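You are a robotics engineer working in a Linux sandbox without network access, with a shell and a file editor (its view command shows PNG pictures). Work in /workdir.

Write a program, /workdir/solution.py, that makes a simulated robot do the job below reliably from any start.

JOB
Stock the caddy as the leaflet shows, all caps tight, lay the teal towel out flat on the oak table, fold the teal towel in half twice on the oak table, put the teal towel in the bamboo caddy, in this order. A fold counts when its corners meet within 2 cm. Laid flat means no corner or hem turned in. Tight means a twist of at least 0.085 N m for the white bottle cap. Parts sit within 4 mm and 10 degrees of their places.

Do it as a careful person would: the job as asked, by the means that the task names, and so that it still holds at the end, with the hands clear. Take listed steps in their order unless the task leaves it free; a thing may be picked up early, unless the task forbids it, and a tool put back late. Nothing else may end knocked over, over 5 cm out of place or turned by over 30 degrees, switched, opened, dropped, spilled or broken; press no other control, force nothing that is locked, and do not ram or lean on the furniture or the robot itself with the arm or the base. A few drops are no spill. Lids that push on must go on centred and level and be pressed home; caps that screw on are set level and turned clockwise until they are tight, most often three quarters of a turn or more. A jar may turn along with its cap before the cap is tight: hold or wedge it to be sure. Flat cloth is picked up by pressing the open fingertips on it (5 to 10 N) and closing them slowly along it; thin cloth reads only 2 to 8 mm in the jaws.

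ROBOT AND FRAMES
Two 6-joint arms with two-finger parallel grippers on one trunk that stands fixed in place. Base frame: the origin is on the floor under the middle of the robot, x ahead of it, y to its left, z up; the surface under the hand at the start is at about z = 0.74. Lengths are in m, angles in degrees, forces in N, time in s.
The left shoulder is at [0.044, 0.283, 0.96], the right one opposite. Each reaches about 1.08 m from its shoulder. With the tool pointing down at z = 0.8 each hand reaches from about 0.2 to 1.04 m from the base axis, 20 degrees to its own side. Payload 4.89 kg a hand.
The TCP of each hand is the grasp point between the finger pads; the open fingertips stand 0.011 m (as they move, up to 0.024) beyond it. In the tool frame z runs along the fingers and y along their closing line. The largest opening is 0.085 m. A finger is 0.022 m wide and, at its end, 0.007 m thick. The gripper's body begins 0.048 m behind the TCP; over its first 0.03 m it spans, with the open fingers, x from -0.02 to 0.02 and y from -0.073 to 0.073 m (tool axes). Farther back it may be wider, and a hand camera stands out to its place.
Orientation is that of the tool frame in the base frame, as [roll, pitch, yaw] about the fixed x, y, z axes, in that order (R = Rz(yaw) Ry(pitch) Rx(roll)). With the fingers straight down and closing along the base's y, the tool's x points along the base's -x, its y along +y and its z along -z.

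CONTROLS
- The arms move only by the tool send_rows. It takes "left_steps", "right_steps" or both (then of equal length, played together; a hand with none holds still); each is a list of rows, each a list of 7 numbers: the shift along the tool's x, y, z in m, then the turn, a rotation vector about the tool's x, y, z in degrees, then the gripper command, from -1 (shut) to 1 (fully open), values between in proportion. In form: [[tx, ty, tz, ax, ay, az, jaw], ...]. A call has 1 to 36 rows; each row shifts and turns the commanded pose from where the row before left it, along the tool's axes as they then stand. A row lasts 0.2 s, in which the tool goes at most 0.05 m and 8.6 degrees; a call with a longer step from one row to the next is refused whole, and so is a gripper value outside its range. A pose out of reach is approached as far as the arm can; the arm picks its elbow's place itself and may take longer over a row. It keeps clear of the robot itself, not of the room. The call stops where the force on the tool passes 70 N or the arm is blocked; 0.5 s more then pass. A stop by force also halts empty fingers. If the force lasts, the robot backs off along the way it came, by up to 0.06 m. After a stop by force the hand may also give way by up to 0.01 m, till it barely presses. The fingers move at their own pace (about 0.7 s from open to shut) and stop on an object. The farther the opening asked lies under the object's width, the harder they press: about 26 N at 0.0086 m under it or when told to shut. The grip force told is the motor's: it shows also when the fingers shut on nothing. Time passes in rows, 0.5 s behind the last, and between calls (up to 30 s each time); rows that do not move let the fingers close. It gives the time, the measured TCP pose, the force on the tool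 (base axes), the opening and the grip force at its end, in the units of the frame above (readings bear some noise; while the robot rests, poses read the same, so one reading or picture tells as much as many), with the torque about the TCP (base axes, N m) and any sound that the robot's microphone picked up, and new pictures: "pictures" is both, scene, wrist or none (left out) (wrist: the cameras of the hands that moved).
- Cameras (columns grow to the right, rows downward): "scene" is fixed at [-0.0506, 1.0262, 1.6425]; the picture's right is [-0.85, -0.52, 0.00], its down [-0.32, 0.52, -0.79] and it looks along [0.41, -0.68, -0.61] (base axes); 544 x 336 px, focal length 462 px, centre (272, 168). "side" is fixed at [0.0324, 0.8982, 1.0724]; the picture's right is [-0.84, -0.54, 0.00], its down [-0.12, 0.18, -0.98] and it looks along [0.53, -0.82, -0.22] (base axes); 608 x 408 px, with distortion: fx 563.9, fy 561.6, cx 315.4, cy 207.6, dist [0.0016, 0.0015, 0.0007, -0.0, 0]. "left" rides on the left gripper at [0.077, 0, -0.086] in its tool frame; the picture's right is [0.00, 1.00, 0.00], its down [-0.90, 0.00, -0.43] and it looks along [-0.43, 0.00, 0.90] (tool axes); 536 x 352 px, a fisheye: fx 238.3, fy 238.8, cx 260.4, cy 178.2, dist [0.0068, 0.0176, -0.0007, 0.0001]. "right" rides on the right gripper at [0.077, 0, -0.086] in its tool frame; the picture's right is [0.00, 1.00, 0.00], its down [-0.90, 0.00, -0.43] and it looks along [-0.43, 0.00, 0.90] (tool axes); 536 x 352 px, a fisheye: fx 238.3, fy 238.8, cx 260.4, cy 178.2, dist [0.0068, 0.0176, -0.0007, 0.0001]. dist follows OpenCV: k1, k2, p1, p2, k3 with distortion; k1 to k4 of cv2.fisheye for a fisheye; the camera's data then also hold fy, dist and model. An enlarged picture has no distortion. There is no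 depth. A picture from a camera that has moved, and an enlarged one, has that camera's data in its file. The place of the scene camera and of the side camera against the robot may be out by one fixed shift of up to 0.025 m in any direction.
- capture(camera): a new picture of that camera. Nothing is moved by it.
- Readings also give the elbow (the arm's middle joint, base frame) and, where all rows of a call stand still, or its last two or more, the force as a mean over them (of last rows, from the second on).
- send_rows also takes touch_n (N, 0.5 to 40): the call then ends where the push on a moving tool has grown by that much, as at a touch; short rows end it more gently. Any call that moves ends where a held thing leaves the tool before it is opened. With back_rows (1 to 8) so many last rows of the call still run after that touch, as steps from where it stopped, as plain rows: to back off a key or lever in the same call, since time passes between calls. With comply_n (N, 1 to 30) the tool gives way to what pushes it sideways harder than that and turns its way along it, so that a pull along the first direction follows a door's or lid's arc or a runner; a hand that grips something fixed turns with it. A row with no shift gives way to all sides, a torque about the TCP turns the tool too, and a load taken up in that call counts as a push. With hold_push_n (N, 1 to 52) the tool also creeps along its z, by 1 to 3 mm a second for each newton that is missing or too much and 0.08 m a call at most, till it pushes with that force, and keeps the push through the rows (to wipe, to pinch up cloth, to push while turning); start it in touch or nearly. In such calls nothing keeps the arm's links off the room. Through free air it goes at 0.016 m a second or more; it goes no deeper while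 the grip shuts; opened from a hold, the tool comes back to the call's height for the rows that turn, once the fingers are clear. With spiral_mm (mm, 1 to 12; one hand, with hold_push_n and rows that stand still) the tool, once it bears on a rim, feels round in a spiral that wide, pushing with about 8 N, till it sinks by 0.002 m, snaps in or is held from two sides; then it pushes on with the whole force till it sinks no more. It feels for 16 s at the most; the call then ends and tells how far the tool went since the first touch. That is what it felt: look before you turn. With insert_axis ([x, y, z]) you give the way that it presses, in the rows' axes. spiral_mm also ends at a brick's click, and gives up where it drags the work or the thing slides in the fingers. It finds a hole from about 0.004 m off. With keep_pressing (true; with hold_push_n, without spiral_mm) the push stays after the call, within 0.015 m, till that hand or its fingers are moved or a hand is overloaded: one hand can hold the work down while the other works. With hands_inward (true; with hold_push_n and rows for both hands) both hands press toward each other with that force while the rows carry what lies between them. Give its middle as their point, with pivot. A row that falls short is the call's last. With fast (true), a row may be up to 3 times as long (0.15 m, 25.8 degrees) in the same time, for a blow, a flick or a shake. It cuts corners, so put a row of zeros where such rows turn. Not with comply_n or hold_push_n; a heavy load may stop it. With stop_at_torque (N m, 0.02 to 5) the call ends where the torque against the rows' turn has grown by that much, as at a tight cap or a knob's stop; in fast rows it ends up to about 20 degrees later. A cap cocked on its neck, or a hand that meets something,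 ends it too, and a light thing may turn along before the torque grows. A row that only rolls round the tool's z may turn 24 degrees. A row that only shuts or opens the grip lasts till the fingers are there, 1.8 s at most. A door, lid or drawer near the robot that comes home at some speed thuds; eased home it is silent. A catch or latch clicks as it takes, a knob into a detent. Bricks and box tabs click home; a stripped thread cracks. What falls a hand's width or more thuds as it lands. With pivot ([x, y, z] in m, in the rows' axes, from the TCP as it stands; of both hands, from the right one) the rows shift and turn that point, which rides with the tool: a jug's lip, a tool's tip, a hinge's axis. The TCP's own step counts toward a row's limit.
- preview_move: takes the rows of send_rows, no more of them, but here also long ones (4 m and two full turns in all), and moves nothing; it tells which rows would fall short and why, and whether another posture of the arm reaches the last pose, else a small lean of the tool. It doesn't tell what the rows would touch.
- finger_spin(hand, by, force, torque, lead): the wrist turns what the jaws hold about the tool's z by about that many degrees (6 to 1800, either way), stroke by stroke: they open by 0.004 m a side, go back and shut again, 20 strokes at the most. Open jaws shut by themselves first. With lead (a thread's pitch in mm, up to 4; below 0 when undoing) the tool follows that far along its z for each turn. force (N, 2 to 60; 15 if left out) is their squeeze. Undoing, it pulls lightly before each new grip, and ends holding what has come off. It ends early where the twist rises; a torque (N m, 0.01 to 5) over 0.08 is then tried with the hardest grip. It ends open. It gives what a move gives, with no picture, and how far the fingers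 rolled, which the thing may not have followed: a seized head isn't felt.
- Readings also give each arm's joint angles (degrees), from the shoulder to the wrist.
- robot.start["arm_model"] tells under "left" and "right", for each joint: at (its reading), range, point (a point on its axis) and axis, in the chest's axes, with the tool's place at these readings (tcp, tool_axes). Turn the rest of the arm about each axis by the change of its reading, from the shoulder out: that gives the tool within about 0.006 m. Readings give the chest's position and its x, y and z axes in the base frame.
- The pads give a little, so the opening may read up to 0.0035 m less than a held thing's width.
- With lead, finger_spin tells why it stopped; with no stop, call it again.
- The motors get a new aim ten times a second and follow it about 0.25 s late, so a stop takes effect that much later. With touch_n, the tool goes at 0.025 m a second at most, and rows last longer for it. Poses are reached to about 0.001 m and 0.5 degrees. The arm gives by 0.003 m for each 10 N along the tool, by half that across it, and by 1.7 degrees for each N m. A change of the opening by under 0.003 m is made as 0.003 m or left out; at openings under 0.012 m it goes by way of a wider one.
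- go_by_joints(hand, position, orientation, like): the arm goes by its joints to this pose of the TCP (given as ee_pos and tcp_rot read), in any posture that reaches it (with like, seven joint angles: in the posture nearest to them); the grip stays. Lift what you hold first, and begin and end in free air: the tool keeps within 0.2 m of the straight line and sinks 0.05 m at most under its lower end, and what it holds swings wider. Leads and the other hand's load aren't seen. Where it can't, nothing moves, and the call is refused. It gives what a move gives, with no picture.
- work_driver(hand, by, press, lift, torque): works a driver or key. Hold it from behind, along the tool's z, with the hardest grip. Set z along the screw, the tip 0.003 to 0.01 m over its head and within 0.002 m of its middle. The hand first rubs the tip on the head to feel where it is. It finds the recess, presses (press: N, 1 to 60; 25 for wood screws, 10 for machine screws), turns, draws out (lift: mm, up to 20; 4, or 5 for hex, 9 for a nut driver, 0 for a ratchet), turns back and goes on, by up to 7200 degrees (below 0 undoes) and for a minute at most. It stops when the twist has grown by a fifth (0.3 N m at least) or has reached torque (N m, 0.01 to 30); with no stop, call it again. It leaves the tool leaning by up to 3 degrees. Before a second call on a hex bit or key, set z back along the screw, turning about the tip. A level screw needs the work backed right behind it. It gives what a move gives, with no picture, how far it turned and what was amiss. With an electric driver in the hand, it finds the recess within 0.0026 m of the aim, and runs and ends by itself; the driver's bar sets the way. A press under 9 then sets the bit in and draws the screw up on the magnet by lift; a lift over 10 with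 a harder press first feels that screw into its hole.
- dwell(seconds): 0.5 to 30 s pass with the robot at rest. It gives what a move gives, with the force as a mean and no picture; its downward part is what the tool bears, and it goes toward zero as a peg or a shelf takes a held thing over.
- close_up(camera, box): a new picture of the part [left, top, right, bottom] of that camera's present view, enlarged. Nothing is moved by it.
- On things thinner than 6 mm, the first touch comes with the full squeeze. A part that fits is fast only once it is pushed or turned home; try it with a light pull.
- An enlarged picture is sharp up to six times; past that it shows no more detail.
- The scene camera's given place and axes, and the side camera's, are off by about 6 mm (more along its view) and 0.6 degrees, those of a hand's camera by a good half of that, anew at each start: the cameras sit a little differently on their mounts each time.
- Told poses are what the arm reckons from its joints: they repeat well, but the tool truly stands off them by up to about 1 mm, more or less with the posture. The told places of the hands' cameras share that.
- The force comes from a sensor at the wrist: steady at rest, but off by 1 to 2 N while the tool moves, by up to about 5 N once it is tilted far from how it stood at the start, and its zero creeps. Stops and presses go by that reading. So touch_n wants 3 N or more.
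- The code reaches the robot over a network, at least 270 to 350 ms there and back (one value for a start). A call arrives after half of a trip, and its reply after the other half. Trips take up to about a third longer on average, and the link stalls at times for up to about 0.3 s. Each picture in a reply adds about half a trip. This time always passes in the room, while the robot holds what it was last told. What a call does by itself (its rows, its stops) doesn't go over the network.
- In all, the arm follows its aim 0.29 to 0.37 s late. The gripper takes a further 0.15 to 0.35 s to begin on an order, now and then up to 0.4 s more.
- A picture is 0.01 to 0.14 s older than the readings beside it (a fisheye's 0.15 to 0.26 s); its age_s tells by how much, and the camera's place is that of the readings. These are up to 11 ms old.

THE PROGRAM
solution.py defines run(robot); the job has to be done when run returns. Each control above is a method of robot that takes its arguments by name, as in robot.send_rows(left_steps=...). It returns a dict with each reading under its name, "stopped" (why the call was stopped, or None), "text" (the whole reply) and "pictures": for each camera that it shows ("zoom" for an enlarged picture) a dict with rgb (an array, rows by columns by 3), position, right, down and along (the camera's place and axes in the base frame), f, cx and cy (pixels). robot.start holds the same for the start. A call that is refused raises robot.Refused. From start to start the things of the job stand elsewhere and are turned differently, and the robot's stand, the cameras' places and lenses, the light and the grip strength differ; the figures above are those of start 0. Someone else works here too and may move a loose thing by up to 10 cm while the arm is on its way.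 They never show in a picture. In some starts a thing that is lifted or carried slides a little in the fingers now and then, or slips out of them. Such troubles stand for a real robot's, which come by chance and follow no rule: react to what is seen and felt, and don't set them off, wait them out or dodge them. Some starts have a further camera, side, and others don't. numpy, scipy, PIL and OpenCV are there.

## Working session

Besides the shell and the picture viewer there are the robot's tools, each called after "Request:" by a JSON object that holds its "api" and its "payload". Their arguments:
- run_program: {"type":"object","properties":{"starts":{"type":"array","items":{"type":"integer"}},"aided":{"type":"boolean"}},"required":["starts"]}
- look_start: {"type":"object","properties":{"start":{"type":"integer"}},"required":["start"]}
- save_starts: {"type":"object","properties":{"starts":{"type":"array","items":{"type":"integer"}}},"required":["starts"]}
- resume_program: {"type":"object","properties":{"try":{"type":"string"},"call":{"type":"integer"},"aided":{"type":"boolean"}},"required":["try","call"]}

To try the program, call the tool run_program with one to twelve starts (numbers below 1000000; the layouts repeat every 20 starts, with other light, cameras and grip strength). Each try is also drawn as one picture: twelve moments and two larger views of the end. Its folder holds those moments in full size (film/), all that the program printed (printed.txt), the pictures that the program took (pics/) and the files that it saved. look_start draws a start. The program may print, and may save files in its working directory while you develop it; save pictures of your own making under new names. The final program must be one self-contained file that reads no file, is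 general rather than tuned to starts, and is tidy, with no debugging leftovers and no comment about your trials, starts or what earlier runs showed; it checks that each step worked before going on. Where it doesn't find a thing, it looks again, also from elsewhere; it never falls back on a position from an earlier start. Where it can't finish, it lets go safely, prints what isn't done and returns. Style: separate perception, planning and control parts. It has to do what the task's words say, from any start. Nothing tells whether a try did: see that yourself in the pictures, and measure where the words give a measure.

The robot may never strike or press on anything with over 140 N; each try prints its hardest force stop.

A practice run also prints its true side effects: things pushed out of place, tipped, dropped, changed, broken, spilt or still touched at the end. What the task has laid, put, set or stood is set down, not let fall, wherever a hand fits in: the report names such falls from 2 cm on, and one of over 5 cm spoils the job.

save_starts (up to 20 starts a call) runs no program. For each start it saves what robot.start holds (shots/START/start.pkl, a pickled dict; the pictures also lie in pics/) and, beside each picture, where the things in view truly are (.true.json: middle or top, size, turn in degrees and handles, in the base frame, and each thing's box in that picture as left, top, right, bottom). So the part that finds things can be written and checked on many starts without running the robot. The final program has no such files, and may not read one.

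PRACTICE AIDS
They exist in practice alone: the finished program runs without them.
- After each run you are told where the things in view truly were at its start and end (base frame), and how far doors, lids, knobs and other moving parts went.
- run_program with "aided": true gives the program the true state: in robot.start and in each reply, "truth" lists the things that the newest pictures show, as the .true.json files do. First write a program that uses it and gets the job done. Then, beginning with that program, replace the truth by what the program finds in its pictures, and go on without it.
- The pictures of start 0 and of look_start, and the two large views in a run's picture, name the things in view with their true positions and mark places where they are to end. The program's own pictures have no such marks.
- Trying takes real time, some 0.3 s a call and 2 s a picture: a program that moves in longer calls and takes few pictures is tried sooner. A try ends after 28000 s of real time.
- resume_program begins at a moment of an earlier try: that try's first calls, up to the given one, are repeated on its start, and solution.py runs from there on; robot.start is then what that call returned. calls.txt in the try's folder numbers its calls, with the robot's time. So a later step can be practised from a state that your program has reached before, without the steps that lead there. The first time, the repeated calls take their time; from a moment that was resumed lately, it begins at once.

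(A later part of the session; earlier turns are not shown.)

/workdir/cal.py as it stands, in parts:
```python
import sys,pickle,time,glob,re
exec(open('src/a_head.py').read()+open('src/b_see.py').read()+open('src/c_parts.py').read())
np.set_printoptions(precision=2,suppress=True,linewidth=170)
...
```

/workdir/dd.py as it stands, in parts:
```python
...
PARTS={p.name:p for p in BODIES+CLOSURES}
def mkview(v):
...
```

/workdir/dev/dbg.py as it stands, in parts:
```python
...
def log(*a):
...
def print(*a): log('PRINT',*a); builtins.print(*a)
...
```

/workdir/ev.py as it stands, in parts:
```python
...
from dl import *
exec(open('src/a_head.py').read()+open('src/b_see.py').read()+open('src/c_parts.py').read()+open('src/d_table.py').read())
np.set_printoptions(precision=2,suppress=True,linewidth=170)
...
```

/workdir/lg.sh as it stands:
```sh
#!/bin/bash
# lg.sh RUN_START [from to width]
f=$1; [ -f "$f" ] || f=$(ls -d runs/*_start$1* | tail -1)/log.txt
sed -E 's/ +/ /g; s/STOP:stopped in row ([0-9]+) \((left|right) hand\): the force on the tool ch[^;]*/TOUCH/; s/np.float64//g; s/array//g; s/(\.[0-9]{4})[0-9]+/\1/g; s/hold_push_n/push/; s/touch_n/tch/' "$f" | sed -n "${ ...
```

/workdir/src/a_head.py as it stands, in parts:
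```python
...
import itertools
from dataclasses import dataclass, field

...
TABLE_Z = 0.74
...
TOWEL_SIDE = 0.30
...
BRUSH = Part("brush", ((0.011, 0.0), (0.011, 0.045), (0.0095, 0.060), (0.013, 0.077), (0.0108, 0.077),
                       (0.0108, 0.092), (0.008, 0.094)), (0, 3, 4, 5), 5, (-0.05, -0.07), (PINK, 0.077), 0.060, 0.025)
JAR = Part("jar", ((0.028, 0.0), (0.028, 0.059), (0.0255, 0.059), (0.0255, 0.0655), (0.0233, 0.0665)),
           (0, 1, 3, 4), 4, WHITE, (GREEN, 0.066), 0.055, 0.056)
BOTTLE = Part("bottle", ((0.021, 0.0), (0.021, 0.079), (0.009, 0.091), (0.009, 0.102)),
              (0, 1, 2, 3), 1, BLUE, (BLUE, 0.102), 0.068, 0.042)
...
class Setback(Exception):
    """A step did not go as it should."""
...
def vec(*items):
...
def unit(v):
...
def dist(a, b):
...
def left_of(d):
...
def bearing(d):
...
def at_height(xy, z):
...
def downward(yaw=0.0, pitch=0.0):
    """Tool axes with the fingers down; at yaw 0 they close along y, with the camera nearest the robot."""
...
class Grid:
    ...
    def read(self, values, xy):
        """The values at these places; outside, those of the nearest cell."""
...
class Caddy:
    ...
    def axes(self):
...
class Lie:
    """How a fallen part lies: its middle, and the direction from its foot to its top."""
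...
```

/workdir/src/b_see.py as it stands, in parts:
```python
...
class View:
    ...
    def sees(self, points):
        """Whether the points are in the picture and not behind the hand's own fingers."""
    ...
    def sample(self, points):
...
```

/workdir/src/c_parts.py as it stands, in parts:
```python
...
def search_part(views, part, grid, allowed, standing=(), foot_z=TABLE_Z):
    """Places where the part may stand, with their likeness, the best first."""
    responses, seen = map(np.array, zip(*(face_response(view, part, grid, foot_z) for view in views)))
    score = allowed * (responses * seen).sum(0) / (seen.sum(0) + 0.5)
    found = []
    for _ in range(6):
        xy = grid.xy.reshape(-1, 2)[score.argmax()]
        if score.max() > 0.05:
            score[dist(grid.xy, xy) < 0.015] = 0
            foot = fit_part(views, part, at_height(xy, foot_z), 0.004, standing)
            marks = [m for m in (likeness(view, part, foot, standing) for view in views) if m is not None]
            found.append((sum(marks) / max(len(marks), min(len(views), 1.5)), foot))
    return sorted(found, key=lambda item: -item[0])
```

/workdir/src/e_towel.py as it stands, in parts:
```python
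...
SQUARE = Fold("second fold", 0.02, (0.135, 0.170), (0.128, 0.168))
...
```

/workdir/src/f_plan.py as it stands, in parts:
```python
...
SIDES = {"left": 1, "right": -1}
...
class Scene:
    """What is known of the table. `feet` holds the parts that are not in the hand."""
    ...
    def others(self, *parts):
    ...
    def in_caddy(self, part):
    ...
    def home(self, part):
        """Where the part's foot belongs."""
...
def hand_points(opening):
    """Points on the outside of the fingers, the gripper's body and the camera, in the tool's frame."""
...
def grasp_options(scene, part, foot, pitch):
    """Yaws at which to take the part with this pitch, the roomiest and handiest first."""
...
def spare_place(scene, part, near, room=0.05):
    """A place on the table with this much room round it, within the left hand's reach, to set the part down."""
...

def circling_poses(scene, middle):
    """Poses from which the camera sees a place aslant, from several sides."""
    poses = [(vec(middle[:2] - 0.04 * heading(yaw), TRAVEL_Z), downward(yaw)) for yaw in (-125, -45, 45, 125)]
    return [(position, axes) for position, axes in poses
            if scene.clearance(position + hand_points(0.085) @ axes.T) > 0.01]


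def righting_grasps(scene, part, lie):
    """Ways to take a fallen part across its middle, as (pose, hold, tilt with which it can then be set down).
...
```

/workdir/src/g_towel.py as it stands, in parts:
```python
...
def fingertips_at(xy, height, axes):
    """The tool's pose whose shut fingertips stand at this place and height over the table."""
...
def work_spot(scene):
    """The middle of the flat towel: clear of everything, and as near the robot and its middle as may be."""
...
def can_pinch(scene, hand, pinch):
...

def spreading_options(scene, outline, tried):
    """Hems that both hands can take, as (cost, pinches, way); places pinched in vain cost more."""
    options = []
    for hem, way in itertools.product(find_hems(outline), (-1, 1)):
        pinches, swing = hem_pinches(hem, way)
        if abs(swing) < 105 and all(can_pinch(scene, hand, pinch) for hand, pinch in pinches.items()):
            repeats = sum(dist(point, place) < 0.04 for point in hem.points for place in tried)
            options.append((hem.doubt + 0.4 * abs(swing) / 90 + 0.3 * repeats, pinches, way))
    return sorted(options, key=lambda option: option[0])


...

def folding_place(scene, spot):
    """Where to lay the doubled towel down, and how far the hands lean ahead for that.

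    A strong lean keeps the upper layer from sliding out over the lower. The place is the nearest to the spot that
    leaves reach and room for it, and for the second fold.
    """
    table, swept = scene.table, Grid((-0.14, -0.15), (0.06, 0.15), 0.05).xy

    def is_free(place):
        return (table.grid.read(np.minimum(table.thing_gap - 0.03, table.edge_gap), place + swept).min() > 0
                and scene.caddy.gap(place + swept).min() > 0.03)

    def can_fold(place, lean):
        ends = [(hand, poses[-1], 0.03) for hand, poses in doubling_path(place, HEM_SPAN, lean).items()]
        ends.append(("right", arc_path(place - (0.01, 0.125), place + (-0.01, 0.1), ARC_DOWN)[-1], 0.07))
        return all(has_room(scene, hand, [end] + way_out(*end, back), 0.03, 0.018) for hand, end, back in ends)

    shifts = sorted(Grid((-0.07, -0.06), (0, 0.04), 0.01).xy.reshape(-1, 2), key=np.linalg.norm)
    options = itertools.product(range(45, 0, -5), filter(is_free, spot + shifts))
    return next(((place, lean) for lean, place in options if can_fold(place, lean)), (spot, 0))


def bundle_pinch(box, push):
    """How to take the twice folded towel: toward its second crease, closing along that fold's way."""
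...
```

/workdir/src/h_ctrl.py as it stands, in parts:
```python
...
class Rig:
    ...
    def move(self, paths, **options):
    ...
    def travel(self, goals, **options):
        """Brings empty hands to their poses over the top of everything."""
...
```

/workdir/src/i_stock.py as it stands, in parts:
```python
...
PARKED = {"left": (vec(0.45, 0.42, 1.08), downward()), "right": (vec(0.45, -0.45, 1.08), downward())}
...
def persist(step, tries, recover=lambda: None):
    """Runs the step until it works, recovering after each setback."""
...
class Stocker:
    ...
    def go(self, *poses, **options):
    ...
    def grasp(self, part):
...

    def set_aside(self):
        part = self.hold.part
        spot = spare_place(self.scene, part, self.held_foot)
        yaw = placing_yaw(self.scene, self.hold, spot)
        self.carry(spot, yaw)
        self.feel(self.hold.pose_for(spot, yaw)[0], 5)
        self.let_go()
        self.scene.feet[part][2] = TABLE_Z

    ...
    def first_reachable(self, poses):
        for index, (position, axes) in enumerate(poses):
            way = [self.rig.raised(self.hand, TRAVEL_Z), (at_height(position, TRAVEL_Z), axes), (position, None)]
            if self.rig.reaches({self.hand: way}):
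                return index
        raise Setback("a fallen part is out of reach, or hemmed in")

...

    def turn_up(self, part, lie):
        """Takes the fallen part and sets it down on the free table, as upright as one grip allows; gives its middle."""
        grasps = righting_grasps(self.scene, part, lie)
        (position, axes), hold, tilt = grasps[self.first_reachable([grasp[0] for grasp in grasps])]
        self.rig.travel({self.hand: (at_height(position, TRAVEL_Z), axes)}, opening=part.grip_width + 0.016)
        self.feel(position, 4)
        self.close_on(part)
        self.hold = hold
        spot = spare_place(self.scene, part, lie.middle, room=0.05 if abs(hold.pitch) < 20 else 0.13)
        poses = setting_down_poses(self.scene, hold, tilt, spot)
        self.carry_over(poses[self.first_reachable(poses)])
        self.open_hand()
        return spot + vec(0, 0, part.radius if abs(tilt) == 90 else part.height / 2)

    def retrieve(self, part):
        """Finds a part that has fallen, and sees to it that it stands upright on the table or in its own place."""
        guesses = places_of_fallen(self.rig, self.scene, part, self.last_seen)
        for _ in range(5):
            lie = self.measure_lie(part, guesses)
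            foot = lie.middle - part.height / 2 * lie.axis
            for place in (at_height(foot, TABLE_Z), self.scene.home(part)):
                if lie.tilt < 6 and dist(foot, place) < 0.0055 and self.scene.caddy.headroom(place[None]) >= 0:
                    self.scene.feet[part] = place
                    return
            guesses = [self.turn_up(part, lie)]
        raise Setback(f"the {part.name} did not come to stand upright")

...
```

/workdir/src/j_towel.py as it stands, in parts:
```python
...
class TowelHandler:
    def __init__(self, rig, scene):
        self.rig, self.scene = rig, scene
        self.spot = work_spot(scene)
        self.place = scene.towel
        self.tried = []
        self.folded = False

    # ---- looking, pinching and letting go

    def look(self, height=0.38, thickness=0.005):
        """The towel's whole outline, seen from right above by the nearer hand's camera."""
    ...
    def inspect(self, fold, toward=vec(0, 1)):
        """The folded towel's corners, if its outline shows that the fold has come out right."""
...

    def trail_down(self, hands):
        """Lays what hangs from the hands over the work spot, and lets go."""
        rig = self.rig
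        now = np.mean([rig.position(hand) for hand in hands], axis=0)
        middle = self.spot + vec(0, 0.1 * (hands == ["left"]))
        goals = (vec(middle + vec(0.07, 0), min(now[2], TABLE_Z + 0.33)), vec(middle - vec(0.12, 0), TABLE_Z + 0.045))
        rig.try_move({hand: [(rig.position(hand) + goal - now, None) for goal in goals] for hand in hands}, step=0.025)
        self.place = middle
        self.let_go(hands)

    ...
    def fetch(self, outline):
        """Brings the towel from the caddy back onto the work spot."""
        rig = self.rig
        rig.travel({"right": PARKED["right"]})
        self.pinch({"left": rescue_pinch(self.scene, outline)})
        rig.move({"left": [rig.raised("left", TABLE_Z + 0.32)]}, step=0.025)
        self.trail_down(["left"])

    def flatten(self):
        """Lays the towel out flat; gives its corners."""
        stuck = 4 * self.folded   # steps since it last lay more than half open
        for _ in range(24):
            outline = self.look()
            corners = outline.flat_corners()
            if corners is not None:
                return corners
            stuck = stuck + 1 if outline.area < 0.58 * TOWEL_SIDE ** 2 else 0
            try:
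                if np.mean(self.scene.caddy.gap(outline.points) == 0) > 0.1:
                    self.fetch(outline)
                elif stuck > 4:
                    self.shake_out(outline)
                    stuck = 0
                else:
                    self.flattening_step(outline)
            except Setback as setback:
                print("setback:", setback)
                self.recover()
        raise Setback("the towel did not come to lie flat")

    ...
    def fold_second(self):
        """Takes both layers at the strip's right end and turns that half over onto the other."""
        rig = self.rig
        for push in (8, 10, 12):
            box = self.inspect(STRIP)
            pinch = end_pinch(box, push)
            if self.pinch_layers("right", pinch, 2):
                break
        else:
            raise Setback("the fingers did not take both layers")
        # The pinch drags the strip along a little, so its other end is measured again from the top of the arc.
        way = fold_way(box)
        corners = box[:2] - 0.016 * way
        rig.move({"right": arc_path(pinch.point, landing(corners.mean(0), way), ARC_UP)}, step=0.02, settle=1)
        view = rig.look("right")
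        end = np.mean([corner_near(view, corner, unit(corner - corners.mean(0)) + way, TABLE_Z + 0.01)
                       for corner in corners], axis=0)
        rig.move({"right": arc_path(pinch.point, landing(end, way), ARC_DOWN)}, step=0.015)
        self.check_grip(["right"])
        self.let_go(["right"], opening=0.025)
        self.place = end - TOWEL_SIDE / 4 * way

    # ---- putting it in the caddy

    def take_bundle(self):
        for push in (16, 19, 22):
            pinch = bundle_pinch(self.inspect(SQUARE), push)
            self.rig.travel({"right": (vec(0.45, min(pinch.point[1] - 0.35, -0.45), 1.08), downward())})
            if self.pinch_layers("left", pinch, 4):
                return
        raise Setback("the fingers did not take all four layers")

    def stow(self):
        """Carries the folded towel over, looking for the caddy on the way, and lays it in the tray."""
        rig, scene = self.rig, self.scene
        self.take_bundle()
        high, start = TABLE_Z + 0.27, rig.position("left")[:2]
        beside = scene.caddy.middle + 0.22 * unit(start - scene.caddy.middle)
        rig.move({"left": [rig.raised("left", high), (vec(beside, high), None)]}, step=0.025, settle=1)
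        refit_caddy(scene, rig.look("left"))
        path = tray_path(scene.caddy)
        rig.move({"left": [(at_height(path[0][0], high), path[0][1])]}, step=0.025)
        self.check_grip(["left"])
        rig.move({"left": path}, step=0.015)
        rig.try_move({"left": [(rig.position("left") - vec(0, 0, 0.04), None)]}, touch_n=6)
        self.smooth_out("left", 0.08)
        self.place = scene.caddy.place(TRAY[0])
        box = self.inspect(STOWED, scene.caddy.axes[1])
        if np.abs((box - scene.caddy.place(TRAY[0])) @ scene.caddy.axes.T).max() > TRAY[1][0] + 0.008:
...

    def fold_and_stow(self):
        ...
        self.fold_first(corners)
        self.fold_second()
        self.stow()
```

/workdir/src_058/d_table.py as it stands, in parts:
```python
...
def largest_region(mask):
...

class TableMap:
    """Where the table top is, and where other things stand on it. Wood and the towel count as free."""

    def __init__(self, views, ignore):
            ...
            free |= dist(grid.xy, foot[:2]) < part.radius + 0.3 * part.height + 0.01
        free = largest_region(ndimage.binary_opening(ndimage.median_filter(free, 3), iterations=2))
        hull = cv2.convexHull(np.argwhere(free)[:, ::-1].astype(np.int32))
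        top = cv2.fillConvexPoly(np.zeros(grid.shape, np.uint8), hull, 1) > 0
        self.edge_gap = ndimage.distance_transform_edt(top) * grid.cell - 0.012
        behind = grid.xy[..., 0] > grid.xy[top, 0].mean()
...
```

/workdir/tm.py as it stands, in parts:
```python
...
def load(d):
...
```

View /workdir/v/m.png

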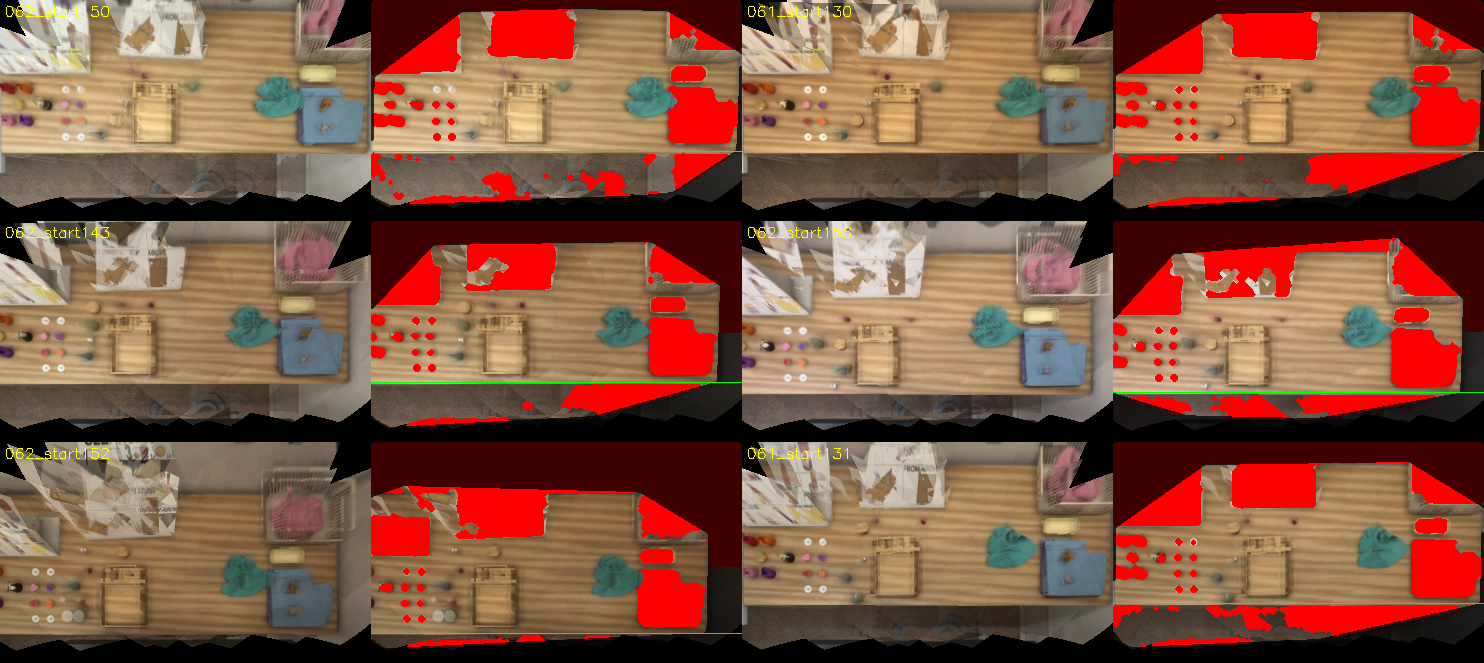

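```bash
cd /workdir; ls runs/062_start143/z* runs/062_start149/z* runs/062_start152/z* runs/062_start141/z* | tr '\n' ' '; cat src/e_towel.py | sed -n 95,170p
```

```text
runs/062_start141/zFOLD1_19.png runs/062_start141/zFOLD1_5.png runs/062_start141/zFOLD2_22.png runs/062_start141/zFOLD2_8.png runs/062_start141/zSTOW_23.png runs/062_start141/zSTOW_9.png runs/062_start143/zFOLD1_18.png runs/062_start143/zFOLD1_36.png runs/062_start143/zFOLD1_44.png runs/062_start143/zFOLD1_7.png runs/062_start143/zFOLD2_10.png runs/062_start143/zFOLD2_21.png runs/062_start143/zFOLD2_39.png runs/062_start143/zFOLD2_47.png runs/062_start143/zSTOW_22.png runs/062_start143/zSTOW_48.png runs/062_start149/zFOLD1_12.png runs/062_start149/zFOLD1_25.png runs/062_start149/zFOLD1_4.png runs/062_start149/zFOLD1_44.png runs/062_start149/zFOLD1_45.png runs/062_start149/zFOLD1_57.png runs/062_start149/zFOLD2_15.png runs/062_start149/zFOLD2_28.png runs/062_start149/zFOLD2_48.png runs/062_start149/zFOLD2_60.png runs/062_start149/zFOLD2_7.png runs/062_start149/zSTOW_29.png runs/062_start149/zSTOW_61.png runs/062_start152/zFOLD1_15.png runs/062_start152/zFOLD1_4.png runs/062_start152/zFOLD1_46.png runs/062_start152/zFOLD2_18.png runs/062_start152/zFOLD2_49.png runs/062_start152/zFOLD2_7.png runs/062_start152/zSTOW_50.png runs/062_start152/zSTOW_8.png 

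@dataclass(frozen=True)
class Fold:
    """What the towel's outline is like when a fold has come out right."""
    name: str
    thickness: float
    width: tuple     # least and most
    length: tuple

    def fits(self, outline, box):
        sides = dist(box, np.roll(box, -1, 0))
        limits = np.array([self.width, self.length] * 2)
        filled = outline.area / (sides[::2].mean() * sides[1::2].mean())
        return (outline.whole and outline.roughness < 0.032 and 0.95 < filled < 1.06
                and np.all((limits[:, 0] < sides) & (sides < limits[:, 1])))


STRIP = Fold("first fold", 0.01, (0.135, 0.160), (0.280, 0.315))
SQUARE = Fold("second fold", 0.02, (0.135, 0.170), (0.128, 0.168))
STOWED = Fold("folded towel in the tray", 0.03, (0.135, 0.170), (0.125, 0.168))
DOUBLED_LENGTH = 0.286   # of the top and bottom layers together: the towel's side less what the crease takes


def fold_way(box):
    """The direction in which the second fold goes."""
    return unit(box[0] + box[1] - box[2] - box[3])


def corner_gap(view, box, z):
    """How far apart the loose corners of the twice folded towel lie, from an enlarged view.

    The inner layer's corner sticks out farthest, and the top layer's hem shows on it as a dark line. The bottom
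    layer is hidden, but it is as much longer as the top layer is shorter.
    """
    way, grid = fold_way(box), Grid((-0.19, -0.06), (0.02, 0.025), 0.0005)   # along the fold, and toward the open side
    rgb = view.sample(at_height(box[1] + grid.xy @ np.array([way, left_of(way)]), z))
    cloth = largest_region(ndimage.binary_opening(towel_coloured(view, rgb), iterations=2))
    darkening = -ndimage.gaussian_filter(np.log(rgb[..., 1:].mean(-1) + 5), (1.5, 3), order=(1, 0))
    darkening = np.clip(darkening, -0.01, 0.01) * ndimage.binary_erosion(cloth, iterations=6)
    points, across = grid.xy[cloth], np.arange(-0.035, -0.004, 0.001)
    if len(points) < 1000:
        raise Setback("the towel's corners are not in view")
    inner = points[(points @ vec(2, 1)).argmax()]
    lines = itertools.product(np.arange(-0.04, 0, 0.0005), np.arange(-0.15, 0.151, 0.025))
    mark, along, slope = max((grid.read(darkening, np.c_[along + slope * across, across]).mean(), along, slope)
                             for along, slope in lines)
    if mark < 0.0055:
        along, slope = inner[0], 0
    edge = points[np.abs(points[:, 0] - along + 0.003) < 0.001, 1].max(initial=-0.03)
    top = vec(along + slope * edge, edge)
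    crease = points[points[:, 1] > edge - 0.016, 0].min()
    bottom = crease + DOUBLED_LENGTH - (top[0] - crease)
    return max(dist(inner, top), inner[0] - bottom)


def corner_near(view, expected, outward, z):
    """The corner of the cloth that sticks out farthest this way, near where one is expected."""
    corners = [corner.point for corner in Outline(view, expected, 0.07, z).corners
               if dist(corner.point, expected) < 0.05]
    if not corners:
        raise Setback("a corner of the towel is not where it should be")
    return max(corners, key=lambda point: point @ outward)


def rough_towel_place(views):
    """Where most of the towel's colour shows on the table."""
    grid = Grid((0.15, -0.85), (1.0, 0.7), 0.005)
    cells = at_height(grid.xy, TABLE_Z + 0.01)
    votes = sum(view.sees(cells) * (towel_coloured(view, view.sample(cells)) - 0.5) for view in views)
    region = largest_region(ndimage.binary_opening(votes > 0, iterations=2))
    return grid.xy[region].mean(0) if region.sum() * grid.cell ** 2 > 0.006 else None
```

```bash
cd /workdir; python3 mont.py v/a.png 4 0.55 runs/062_start143/zFOLD2_39.png runs/062_start149/zFOLD2_7.png runs/062_start152/zFOLD2_18.png runs/062_start141/zSTOW_9.png runs/062_start149/zFOLD2_15.png runs/062_start149/zFOLD2_48.png runs/062_start143/zFOLD2_10.png runs/062_start159/zSTOW*[0-9][0-9].png; for s in 143 149 152; do n=$(grep -n 'FOLD2 spread [456]' runs/062_start$s/log.txt | head -1| cut -d: -f1); ./lg.sh runs/062_start$s/log.txt $((n-16)) $((n-3)) 150 | grep -v OUTLINE; echo; done; grep -c 'FOLD2' runs/06[01]_*/log.txt runs/058_*/log.txt| awk -F: '{s+=$2} END{print s}'; grep 'FOLD2.*NO' runs/06[01]_*/log.txt runs/05[58]_*/log.txt | cut -c1-150
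```

```text
558 t1371 r [ 0.5296 -0.2876 0.7653] y0 F[-0.7, -0.4, 6.5] T-0.03 w0.0553 g1.7 push=8 
559 t1374 r [ 0.5302 -0.2866 0.769 ] y0 F[0.7, 3.4, 8.1] T0.01 w0.0083 g27.5 push=8 
 LAYERS 2 True [(0.0083, 27.5)] ()
560 t1377 r [ 0.527 -0.1976 0.859 ] y1 F[0.1, 0.9, -1.7] T-0.04 w0.0071 g25.3 
561 look right
 CORNER [ 0.5949 -0.0278] vs expected [-5. -2.] vs true [134.0, 1.0]
 CORNER [ 0.4623 -0.0271] vs expected [ 6. -1.] vs true [1.0, 2.0]
562 t1381 r [ 0.5255 -0.0589 0.7848] y1 F[0.9, 1.0, -2.1] T-0.11 w0.0068 g23.5 
563 t1383 r [ 0.5255 -0.0589 0.785 ] y1 F[1.0, 1.2, -1.6] T-0.13 w0.0248 g0.0 
564 t1385 r [ 0.5244 -0.0055 0.8903] y1 F[0.0, 0.8, -0.4] T-0.02 w0.0248 g0.1 
== stow 
565 t1387 l [0.4498 0.3977 1.0797] y-45 F[-1.1, -0.1, 0.7] T0.04 w0.0852 g0.0 r [ 0.5361 -0.1023 1.01 ] y-0 F[0.3, 0.9, -0.4] T-0.02 w0.0852 g0.1 

200 t430 r [ 0.4841 -0.2266 0.7644] y-0 F[0.8, -2.1, 5.4] T0.01 w0.0544 g0.9 push=8 
201 t433 r [ 0.4841 -0.226 0.7685] y-0 F[0.3, 1.4, 9.7] T-0.02 w0.0072 g26.2 push=8 
 LAYERS 2 True [(0.0072, 26.2)] ()
202 t436 r [ 0.4823 -0.1367 0.8594] y0 F[-0.3, -0.2, -0.4] T0.02 w0.0068 g24.8 
203 look right
 CORNER [0.5511 0.0301] vs expected [-5. -2.] vs true [131.0, 6.0]
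 CORNER [0.4176 0.0334] vs expected [ 4. -5.] vs true [1.0, 3.0]
204 t440 r [0.481 0.0007 0.7844] y1 F[-0.9, 0.3, -0.5] T0.12 w0.0065 g23.5 
205 t442 r [ 0.4819 -0. 0.7842] y1 F[-1.1, 0.3, -0.6] T0.16 w0.0256 g0.1 
206 t444 r [0.4804 0.0533 0.8904] y1 F[0.1, -0.1, 0.2] T-0.01 w0.0256 g0.1 
== stow 
207 t446 l [0.4498 0.457 1.0802] y-45 F[-0.2, -1.2, -0.6] T0.0 w0.085 g0.0 r [ 0.4913 -0.0424 1.009 ] y-0 F[0.4, 0.0, 0.3] T-0.01 w0.0853 g0.1 

321 t747 r [ 0.4834 -0.2915 0.7653] y0 F[-0.6, -0.1, 6.3] T0.01 w0.0543 g0.7 push=8 
322 t750 r [ 0.4841 -0.2911 0.7685] y0 F[-0.6, 2.7, 10.1] T0.03 w0.0081 g27.0 push=8 
 LAYERS 2 True [(0.0081, 27.0)] ()
323 t753 r [ 0.481 -0.2017 0.8598] y1 F[0.2, -1.5, -0.8] T0.03 w0.0072 g24.4 
324 look right
 CORNER [ 0.5501 -0.0339] vs expected [-3. -2.] vs true [133.0, 7.0]
 CORNER [ 0.414 -0.0306] vs expected [5. 0.] vs true [0.0, 3.0]
325 t757 r [ 0.4787 -0.0631 0.7845] y1 F[0.4, -3.8, 0.2] T-0.01 w0.0068 g22.0 
326 t758 r [ 0.4786 -0.0633 0.7846] y1 F[0.5, -4.0, 0.2] T-0.02 w0.0248 g0.2 
327 t761 r [ 0.4771 -0.0105 0.8901] y1 F[-0.6, 0.2, 0.5] T0.02 w0.0248 g0.1 
== stow 
328 t764 l [0.4497 0.3929 1.0805] y-45 F[0.3, -0.9, 1.4] T0.0 w0.0852 g0.0 r [ 0.4898 -0.1079 1.0092] y-0 F[-0.6, 0.6, 0.1] T0.0 w0.0852 g0.1 

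30
runs/061_start124/log.txt:   FOLD2 spread 68/82 [[2,7,7],[4,10,12],[10,-58,57]] box [141,153,150,145] f0.99 r0.068 NO
runs/058_start67/log.txt:   FOLD2 spread 59/77 [[5,7,5],[3,9,10],[13,-49,58]] box [140,154,146,146] f0.99 r0.067 NO
runs/058_start72/log.txt:   FOLD2 spread 65/79 [[-1,5,7],[3,10,11],[10,-55,56]] box [137,154,146,146] f0.99 r0.054 NO
```

View /workdir/v/a.png

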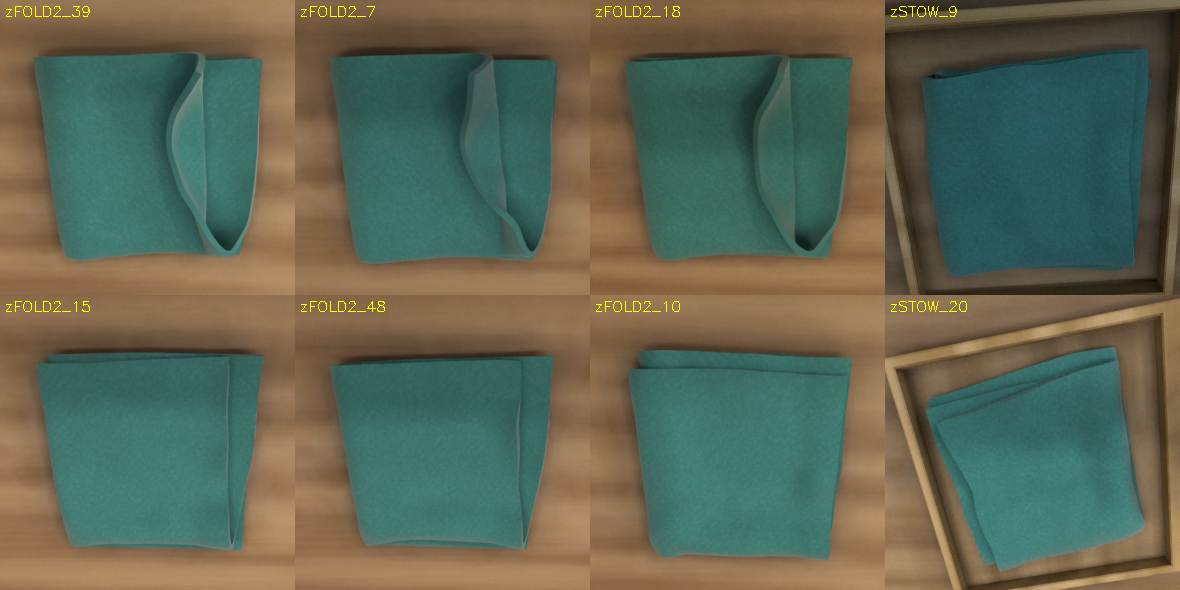

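```bash
cd /workdir; export OMP_NUM_THREADS=1 OPENBLAS_NUM_THREADS=1; cp -r src src_062; python3 - <<'E'
import re
def sub(f,a,b):
    s=open('src/'+f).read(); assert s.count(a)==1,(f,a,s.count(a)); open('src/'+f,'w').write(s.replace(a,b))
sub('d_table.py','''class TableMap:
''','''def front_edge(grid, views):
    """The x of the table's near edge in each of the grid's columns: the line beyond which it gets brighter most."""
    points, y = at_height(grid.xy, TABLE_Z), grid.xy[0, :, 1]
    rise, count = np.zeros((2,) + grid.shape)
    for view in views:
        seen = ndimage.binary_erosion(view.sees(points), iterations=3)
        rise += seen * ndimage.gaussian_filter1d(np.log(view.sample(points)[..., 0] + 5.0), 1.0, axis=0, order=1)
        count += seen
    lines = np.array([np.c_[x + slope * y, y] for x in np.arange(0.12, 0.5, 0.0025) for slope in np.arange(-10, 11) / 100])
    return lines[grid.read(rise / np.maximum(count, 1), lines).sum(1).argmax(), :, 0]


class TableMap:
''')
sub('d_table.py','''        free = largest_region(ndimage.binary_opening(ndimage.median''','''        free &= grid.xy[..., 0] > front_edge(grid, views)   # a brown floor can pass for wood
        free = largest_region(ndimage.binary_opening(ndimage.median''')
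E
python3 tm.py 055 058 060 061 062 | awk '{$4="";$5="";$6="";print}' | cut -c1-70 | paste - - | column -t -s$'\t'
```

```text
bash: column: command not found
```

```bash
cd /workdir; export OMP_NUM_THREADS=1 OPENBLAS_NUM_THREADS=1; time python3 tm.py 055 058 060 061 062 | sed -E 's/ yaw.*err//; s/spot.*//; s/ +/ /g; s/_start/:/; s/\. / /g' | paste - - - 
```

```text
055:20 0 true 0.248 [-13 -13 -13 -13.] 	055:22 2 true 0.298 [-8 -8 -8 -8.] 	055:23 3 true 0.348 [-8 -8 -8 -8.] 
055:24 4 true 0.298 [-13 -13 -13 -13.] 	055:25 5 true 0.298 [-8 -8 -8 -8.] 	055:26 6 true 0.248 [-8 -8 -8 -8.] 
055:28 8 true 0.298 [-8 -8 -8 -8.] 	055:30 10 true 0.398 [-8 -8 -8 -8.] 	055:31 11 true 0.348 [-13 -13 -13 -13.] 
055:35 15 true 0.248 [-13 -13 -13 -13.] 	055:36 16 true 0.248 [-8 -8 -8 -8.] 	055:38 18 true 0.298 [-13 -13 -13 -13.] 
058:61 1 true 0.248 [-8 -8 -8 -8.] 	058:62 2 true 0.298 [-8 -8 -8 -8.] 	058:63 3 true 0.348 [-13 -13 -13 -13.] 
058:64 4 true 0.298 [-8 -8 -8 -8.] 	058:66 6 true 0.248 [-8 -8 -8 -8.] 	058:67 7 true 0.248 [-8 -8 -8 -8.] 
058:69 9 true 0.248 [-8 -8 -8 -8.] 	058:72 12 true 0.198 [-8 -8 -8 -8.] 	058:73 13 true 0.298 [-8 -8 -8 -8.] 
058:74 14 true 0.198 [ -3 -8 -8 -13.] 	058:77 17 true 0.198 [-8 -8 -8 -8.] 	058:79 19 true 0.248 [-13 -13 -13 -13.] 
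060:120 0 true 0.248 [-13 -13 -13 -13.] 	060:121 1 true 0.248 [-13 -13 -13 -13.] 	060:123 3 true 0.348 [-13 -13 -13 -13.] 
060:124 4 true 0.298 [-13 -13 -13 -13.] 	060:126 6 true 0.248 [-8 -8 -8 -8.] 	060:130 10 true 0.398 [-13 -13 -13 -13.] 
060:131 11 true 0.348 [-13 -13 -13 -13.] 	060:132 12 true 0.198 [ -8 -13 -13 -18.] 	060:134 14 true 0.198 [ -8 -13 -13 -18.] 
060:136 16 true 0.248 [-8 -8 -8 -8.] 	060:137 17 true 0.198 [-8 -8 -8 -8.] 	060:139 19 true 0.248 [-8 -8 -8 -8.] 
061:124 4 true 0.298 [-13 -13 -13 -13.] 	061:126 6 true 0.248 [-13 -13 -13 -13.] 	061:130 10 true 0.398 [-13 -13 -13 -13.] 
061:131 11 true 0.348 [-13 -13 -13 -13.] 	061:132 12 true 0.198 [-8 -8 -8 -8.] 	061:134 14 true 0.198 [-8 -8 -8 -8.] 
061:136 16 true 0.248 [-8 -8 -8 -8.] 	061:137 17 true 0.198 [-8 -8 -8 -8.] 	061:142 2 true 0.298 [-8 -8 -8 -8.] 
061:145 5 true 0.298 [-8 -8 -8 -8.] 	061:147 7 true 0.248 [-8 -8 -8 -8.] 	061:148 8 true 0.298 [-8 -8 -8 -8.] 
062:140 0 true 0.248 [-8 -8 -8 -8.] 	062:141 1 true 0.248 [-8 -8 -8 -8.] 	062:143 3 true 0.348 [-13 -13 -13 -13.] 
062:149 9 true 0.248 [-8 -8 -8 -8.] 	062:150 10 true 0.398 [-13 -13 -13 -13.] 	062:152 12 true 0.198 [-8 -8 -8 -8.] 
062:153 13 true 0.298 [-8 -8 -8 -8.] 	062:155 15 true 0.248 [-8 -8 -8 -8.] 	062:158 18 true 0.298 [-13 -13 -13 -13.] 
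062:159 19 true 0.248 [-8 -8 -8 -8.] 	062:164 4 true 0.298 [-8 -8 -8 -8.] 	062:177 17 true 0.198 [-8 -8 -8 -8.] 
real	0m25.543s
user	0m24.461s
sys	0m0.989s
```

```bash
cd /workdir; export OMP_NUM_THREADS=1 OPENBLAS_NUM_THREADS=1; python3 - <<'E'
def sub(f,a,b):
    s=open('src/'+f).read(); assert s.count(a)==1,(f,a,s.count(a)); open('src/'+f,'w').write(s.replace(a,b))
sub('d_table.py','''    lines = np.array([np.c_[x + slope * y, y] for x in np.arange(0.12, 0.5, 0.0025) for slope in np.arange(-10, 11) / 100])
''','''    places, slopes = np.arange(0.12, 0.5, 0.0025), np.linspace(-0.1, 0.1, 21)
    lines = np.array([np.c_[x + slope * y, y] for x in places for slope in slopes])
''')
sub('d_table.py','* grid.cell - 0.012','* grid.cell - 0.016')
sub('g_towel.py','''def spreading_options(''','''def hands_are_apart(pinches):
    """Whether the two hands stay clear of one another at these pinches."""
    between = pinches["left"].point - pinches["right"].point
    extents = [(hand_points(pinch.opening) @ pinch.axes[:2].T @ unit(between) * -SIDES[hand]).max()
               for hand, pinch in pinches.items()]
    return np.linalg.norm(between) > sum(extents)


def spreading_options(''')
sub('g_towel.py','''        if abs(swing) < 105 and all(can_pinch(scene, hand, pinch) for hand, pinch in pinches.items()):
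''','''        if abs(swing) < 105 and hands_are_apart(pinches) and all(can_pinch(scene, *item) for item in pinches.items()):
''')
sub('g_towel.py','''def folding_place(''','''def brushing_path(end, way):
    """Poses of the shut fingers that pass just over the twice folded towel, out across its loose end."""
    return [fingertips_at(end + along * way + 0.015 * left_of(way), height, downward(bearing(way) - 90))
            for along, height in ((-0.11, 0.034), (-0.05, 0.032), (0.01, 0.028))]


def folding_place(''')
sub('j_towel.py','''    def trail_down(self, hands):
        """Lays what hangs from the hands over the work spot, and lets go."""
''','''    def trail_down(self, hands, beyond=0.12):
        """Lays what hangs from the hands over the work spot, and lets go this far beyond its middle."""
''')
sub('j_towel.py','''        goals = (vec(middle + vec(0.07, 0), min(now[2], TABLE_Z + 0.33)), vec(middle - vec(0.12, 0), TABLE_Z + 0.045))
''','''        goals = vec(middle + vec(0.07, 0), min(now[2], TABLE_Z + 0.33)), vec(middle - vec(beyond, 0), TABLE_Z + 0.045)
''')
sub('j_towel.py','''        self.trail_down(["left"])
''','''        self.trail_down(["left"], beyond=0.02)
''')
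sub('j_towel.py','''        self.folded = False

''','''        self.folded = False
        self.looks_left = 48   # for all the flattening that there may be

''')
sub('j_towel.py','''        for _ in range(24):
            outline = self.look()
''','''        while self.looks_left:
            self.looks_left -= 1
            outline = self.look()
''')
sub('j_towel.py','''        """Takes both layers at the strip's right end and turns that half over onto the other."""
''','''        """Takes both layers at the strip's right end and turns that half over onto the other; gives the corners."""
''')
sub('j_towel.py','''        self.place = end - TOWEL_SIDE / 4 * way

''','''        self.place = end - TOWEL_SIDE / 4 * way
        return persist(lambda: self.inspect(SQUARE), 2, lambda: self.brush_down(end, way))

    def brush_down(self, end, way):
        """Tips over the top layer's end, in case it has stayed standing up."""
        path = brushing_path(end, way)
        self.rig.travel({"left": PARKED["left"], "right": path[0]}, opening=0.0)
        self.rig.move({"right": path[1:] + [(path[-1][0] + vec(0, 0, 0.06), None)]}, step=0.012)

''')
sub('j_towel.py','''    def take_bundle(self):
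        for push in (16, 19, 22):
            pinch = bundle_pinch(self.inspect(SQUARE), push)
''','''    def take_bundle(self, box):
        for push in (16, 19, 22):
            pinch = bundle_pinch(box, push)
''')
sub('j_towel.py','''                return
        raise Setback("the fingers did not take all four layers")

    def stow(self):''','''                return
            box = self.inspect(SQUARE)
        raise Setback("the fingers did not take all four layers")

    def stow(self, box):''')
sub('j_towel.py','self.take_bundle()','self.take_bundle(box)')
sub('j_towel.py','''        self.fold_second()
        self.stow()''','''        self.stow(self.fold_second())''')
# hemmed in
sub('i_stock.py','''    def set_aside(self):
        part = self.hold.part
        spot = spare_place(self.scene, part, self.held_foot)
''','''    def set_aside(self, room=0.05):
        part = self.hold.part
        spot = spare_place(self.scene, part, self.held_foot, room)
''')
sub('i_stock.py','''    def turn_up(self, part, lie):
        """Takes the fallen part and sets it down on the free table, as upright as one grip allows; gives its middle."""
        grasps = righting_grasps(self.scene, part, lie)
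''','''    def make_room(self, part, lie):
        """Moves the nearest of the parts that stand round a fallen one out of the way."""
        scene, block = self.scene, block_round(part, lie)
        gaps = {other: dist(foot[:2], lie.middle[:2]) for other, foot in scene.others() if not scene.in_caddy(other)}
        if min(gaps.values(), default=np.inf) > 0.13:
            raise Setback(f"the fallen {part.name} is hemmed in")
        scene.feet[block] = at_height(lie.middle, TABLE_Z)
        try:
            self.grasp(min(gaps, key=gaps.get))
            self.set_aside(room=0.1)
        finally:
            del scene.feet[block]

    def turn_up(self, part, lie):
        """Takes the fallen part and sets it down on the free table, as upright as one grip allows; gives its middle."""
        grasps = righting_grasps(self.scene, part, lie)
        if not grasps:
            self.make_room(part, lie)
            return lie.middle
''')
sub('i_stock.py','''        for _ in range(5):
            lie = self.measure_lie''','''        for _ in range(6):
            lie = self.measure_lie''')
sub('i_stock.py','a fallen part is out of reach, or hemmed in','a fallen part is out of reach')
sub('f_plan.py','''def circling_poses(''','''def block_round(part, lie):
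    """An upright cylinder that stands in for a fallen part among the things to keep clear of."""
    radius, height = max(part.radius, part.height / 2), 2 * (lie.middle[2] - TABLE_Z)
    return replace(part, profile=((radius, 0.0), (radius, height)))


def circling_poses(''')
sub('a_head.py','import dataclass, field','import dataclass, field, replace')
E
grep -n 'standing' src/b_see.py src/c_parts.py src/c_partz.py | head -30; grep -n -A14 'def hidden\|def sees' src/b_see.py | head -60; ./lg.sh runs/062_start140/log.txt 1 400 150 | grep -n 'LIE\|RIGHT\|left the tool\|== ' | head -12
```

```text
src/b_see.py:159:def measure_caddy_edges(view, caddy, window, standing):
src/b_see.py:165:    for part, foot in standing:
src/b_see.py:180:def fit_caddy(views, caddy, standing=(), calibrate=False, windows=(0.006, 0.003, 0.002)):
src/b_see.py:198:        edges = [measure_caddy_edges(view, apply(values), window, standing) for view in views]
src/c_parts.py:40:def seen_edges(view, part, foot, standing):
src/c_parts.py:43:    for other, other_foot in standing:
src/c_parts.py:66:def likeness(view, part, foot, standing=(), least=0.6):
src/c_parts.py:72:    for other, other_foot in standing:
src/c_parts.py:74:    points, normals = seen_edges(view, part, foot, standing)
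src/c_parts.py:91:def fit_part(views, part, foot, window, standing=()):
src/c_parts.py:95:        support = sum(edge_support(view, *seen_edges(view, part, foot, standing), shifts) for view in views)
src/c_parts.py:125:def search_part(views, part, grid, allowed, standing=(), foot_z=TABLE_Z):
src/c_parts.py:134:            foot = fit_part(views, part, at_height(xy, foot_z), 0.004, standing)
src/c_parts.py:135:            marks = [m for m in (likeness(view, part, foot, standing) for view in views) if m is not None]
src/c_partz.py:17:def disc_centre(views, part, grid, allowed, standing):
src/c_partz.py:20:             for item in search_part(views, part, grid, allowed, standing, z)[:1]]
67:    def sees(self, points):
68-        """Whether the points are in the picture and not behind the hand's own fingers."""
69-        pixel = self.project(points)
70-        size = np.array(self.rgb.shape[1::-1])
71-        seen = np.all((pixel > 3) & (pixel < size - 4), axis=-1)
72-        if self.fisheye:
73-            seen &= dist(pixel, size / 2) < 0.47 * size[0]
74-        eye = (self.position - self.tool_pos) @ self.tool_rot
75-        ray = (points - self.position) @ self.tool_rot
76-        for side in (0.012, -0.012):
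77-            share = (side - eye[0]) / np.minimum(ray[..., 0], -1e-9)
78-            outward = np.abs(eye[1] + share * ray[..., 1]) - self.opening / 2
79-            back = tip_length(self.opening) + 0.003 - (eye[2] + share * ray[..., 2])
80-            finger = (outward > -0.003) & (back > 0) & (outward < 0.014 + 1.2 * back)
81-            seen &= ~((share < 1) & (finger | (back > 0.07)))
42:== stand brush
65:== stand jar
76:48 t115 l [0.6542 0.3554 0.9208] y21 F[0.1, -0.3, 0.6] T0.0 w0.0323 g1.8 STOP:stopped in row 11 (left hand): the held thing left the tool; the command
77:PRINT setback: stopped in row 11 (left hand): the held thing left the tool; the commanded pose is now the measured one
78:== recover
82:== retrieve jar
100: LIE jar 4 guess [8,10,-5] err [1,0,2] tilt 90/90 m 0.88 [0.691 0.304 0.768] az -89
101: RIGHTING 0 []
103:== recover
105:== retrieve jar
123: LIE jar 4 guess [8,10,-5] err [1,0,2] tilt 90/90 m 0.89 [0.691 0.304 0.768] az -88
124: RIGHTING 0 []
```

```bash
cd /workdir; export OMP_NUM_THREADS=1 OPENBLAS_NUM_THREADS=1; cat > tm3.py <<'E'
from dd import *
import re
D=pickle.load(open('tms.pkl','rb')); done=set()
def scene(key):
    vs,feet,t,T=D[key]; views=[mkview((0,0)+v) for v in vs]; feet=[(PARTS[n],f) for n,f in feet]; c=T['bamboo caddy']
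    return Scene(Caddy(np.array(c['centre'][:2]),c['yaw']+90),TableMap(views,feet),np.array(T['teal towel']['centre'][:2]),None,dict(feet)),t
sc,_=scene('runs/062_start140'); del sc.feet[JAR]; sc.feet[BRUSH]=sc.home(BRUSH); sc.feet[BOTTLE]=vec(0.638,0.302,TABLE_Z)
lie=Lie(vec(0.691,0.304,0.768),vec(0,-1,0)); print(len(righting_grasps(sc,JAR,lie)),{p.name:f[:2] for p,f in sc.feet.items()})
b=block_round(JAR,lie); sc.feet[b]=at_height(lie.middle,TABLE_Z); print(grasp_options(sc,BOTTLE,sc.feet[BOTTLE],0)); sp=spare_place(sc,BOTTLE,sc.feet[BOTTLE],0.1); print(sp); del sc.feet[b]
sc.feet[BOTTLE]=sp; print(len(righting_grasps(sc,JAR,lie)))
for key in sorted(D,key=lambda k:(int(k.split('start')[1])%20,k[::-1])):
    k=int(key.split('start')[1])%20
    if k in done and k!=10: continue
    done.add(k); sc,t=scene(key)
    for p in list(sc.feet): sc.feet[p]=sc.home(p)
    s=work_spot(sc); pl,lean=folding_place(sc,s); old=re.search(r'SPOT \[(.*)\]',open(key+'/log.txt').read()); o2=re.search(r'FOLDLEAN (.*)',open(key+'/log.txt').read())
    print(k,'edge %.3f'%(t['top'][0]-t['size'][1]/2),s,(pl-s).round(2),lean,'| old',old and old.group(1),o2 and o2.group(1))
E
python3 tm3.py
```

```text
0 {'brush': array([0.533, 0.105]), 'bottle': array([0.638, 0.302]), 'cover': array([0.341, 0.321]), 'lid': array([0.537, 0.36 ]), 'cap': array([0.651, 0.1  ])}
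[np.float64(0.0), np.float64(7.5), np.float64(-7.5), np.float64(15.0), np.float64(-15.0), np.float64(22.5), np.float64(-22.5), np.float64(30.0), np.float64(-30.0)]
[ 0.595 -0.05   0.74 ]
0
0 edge 0.248 [ 0.5 -0.2] [0. 0.] 45 | old  0.5   -0.205 [ 0.   -0.03] 45
1 edge 0.248 [ 0.5  -0.26] [0. 0.] 45 | old  0.5  -0.26 [0. 0.] 45
2 edge 0.298 [ 0.5 -0.2] [0. 0.] 45 | old  0.525 -0.17  45
3 edge 0.348 [ 0.525 -0.15 ] [0. 0.] 45 | old  0.555 -0.15  [ 0.   -0.03] 45
4 edge 0.298 [ 0.5  -0.32] [-0.03  0.  ] 45 | old  0.505 -0.32  [-0.03  0.  ] 45
5 edge 0.298 [ 0.5  -0.25] [0. 0.] 45 | old  0.525 -0.225 45
6 edge 0.248 [ 0.495 -0.315] [-0.01  0.01] 45 | old  0.495 -0.315 [-0.01  0.01] 45
7 edge 0.248 [ 0.5  -0.25] [0. 0.] 45 | old  0.5  -0.25 [0. 0.] 45
8 edge 0.298 [ 0.5  -0.25] [0. 0.] 45 | old None None
9 edge 0.248 [ 0.5 -0.1] [0. 0.] 45 | old  0.5 -0.1 [0. 0.] 45
10 edge 0.398 [ 0.575 -0.25 ] [-0.03  0.02] 45 | old  0.6  -0.25 [-0.04  0.04] 45
10 edge 0.398 [ 0.575 -0.25 ] [-0.03  0.02] 45 | old  0.6  -0.25 [-0.04  0.04] 45
10 edge 0.398 [ 0.58 -0.25] [-0.03  0.03] 45 | old  0.62  -0.215 25
10 edge 0.398 [ 0.575 -0.25 ] [-0.03  0.02] 45 | old  0.51  -0.245 [0. 0.] 45
11 edge 0.348 [ 0.525 -0.25 ] [0. 0.] 45 | old  0.555 -0.25  [-0.02  0.  ] 45
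12 edge 0.198 [ 0.5  -0.17] [0. 0.] 45 | old None None
13 edge 0.298 [ 0.5  -0.15] [0. 0.] 45 | old  0.505 -0.15  [0. 0.] 45
14 edge 0.198 [ 0.5   -0.345] [-0.04  0.01] 45 | old None None
15 edge 0.248 [ 0.5 -0.2] [ 0.   -0.01] 45 | old  0.5  -0.23 45
16 edge 0.248 [ 0.495 -0.25 ] [-0.05  0.  ] 45 | old None None
17 edge 0.198 [ 0.5   -0.335] [-0.03  0.01] 45 | old  0.5   -0.335 [-0.03  0.01] 45
18 edge 0.298 [ 0.5  -0.15] [0. 0.] 45 | old None None
19 edge 0.248 [ 0.5   -0.245] [0. 0.] 45 | old  0.5   -0.245 [0. 0.] 45
```

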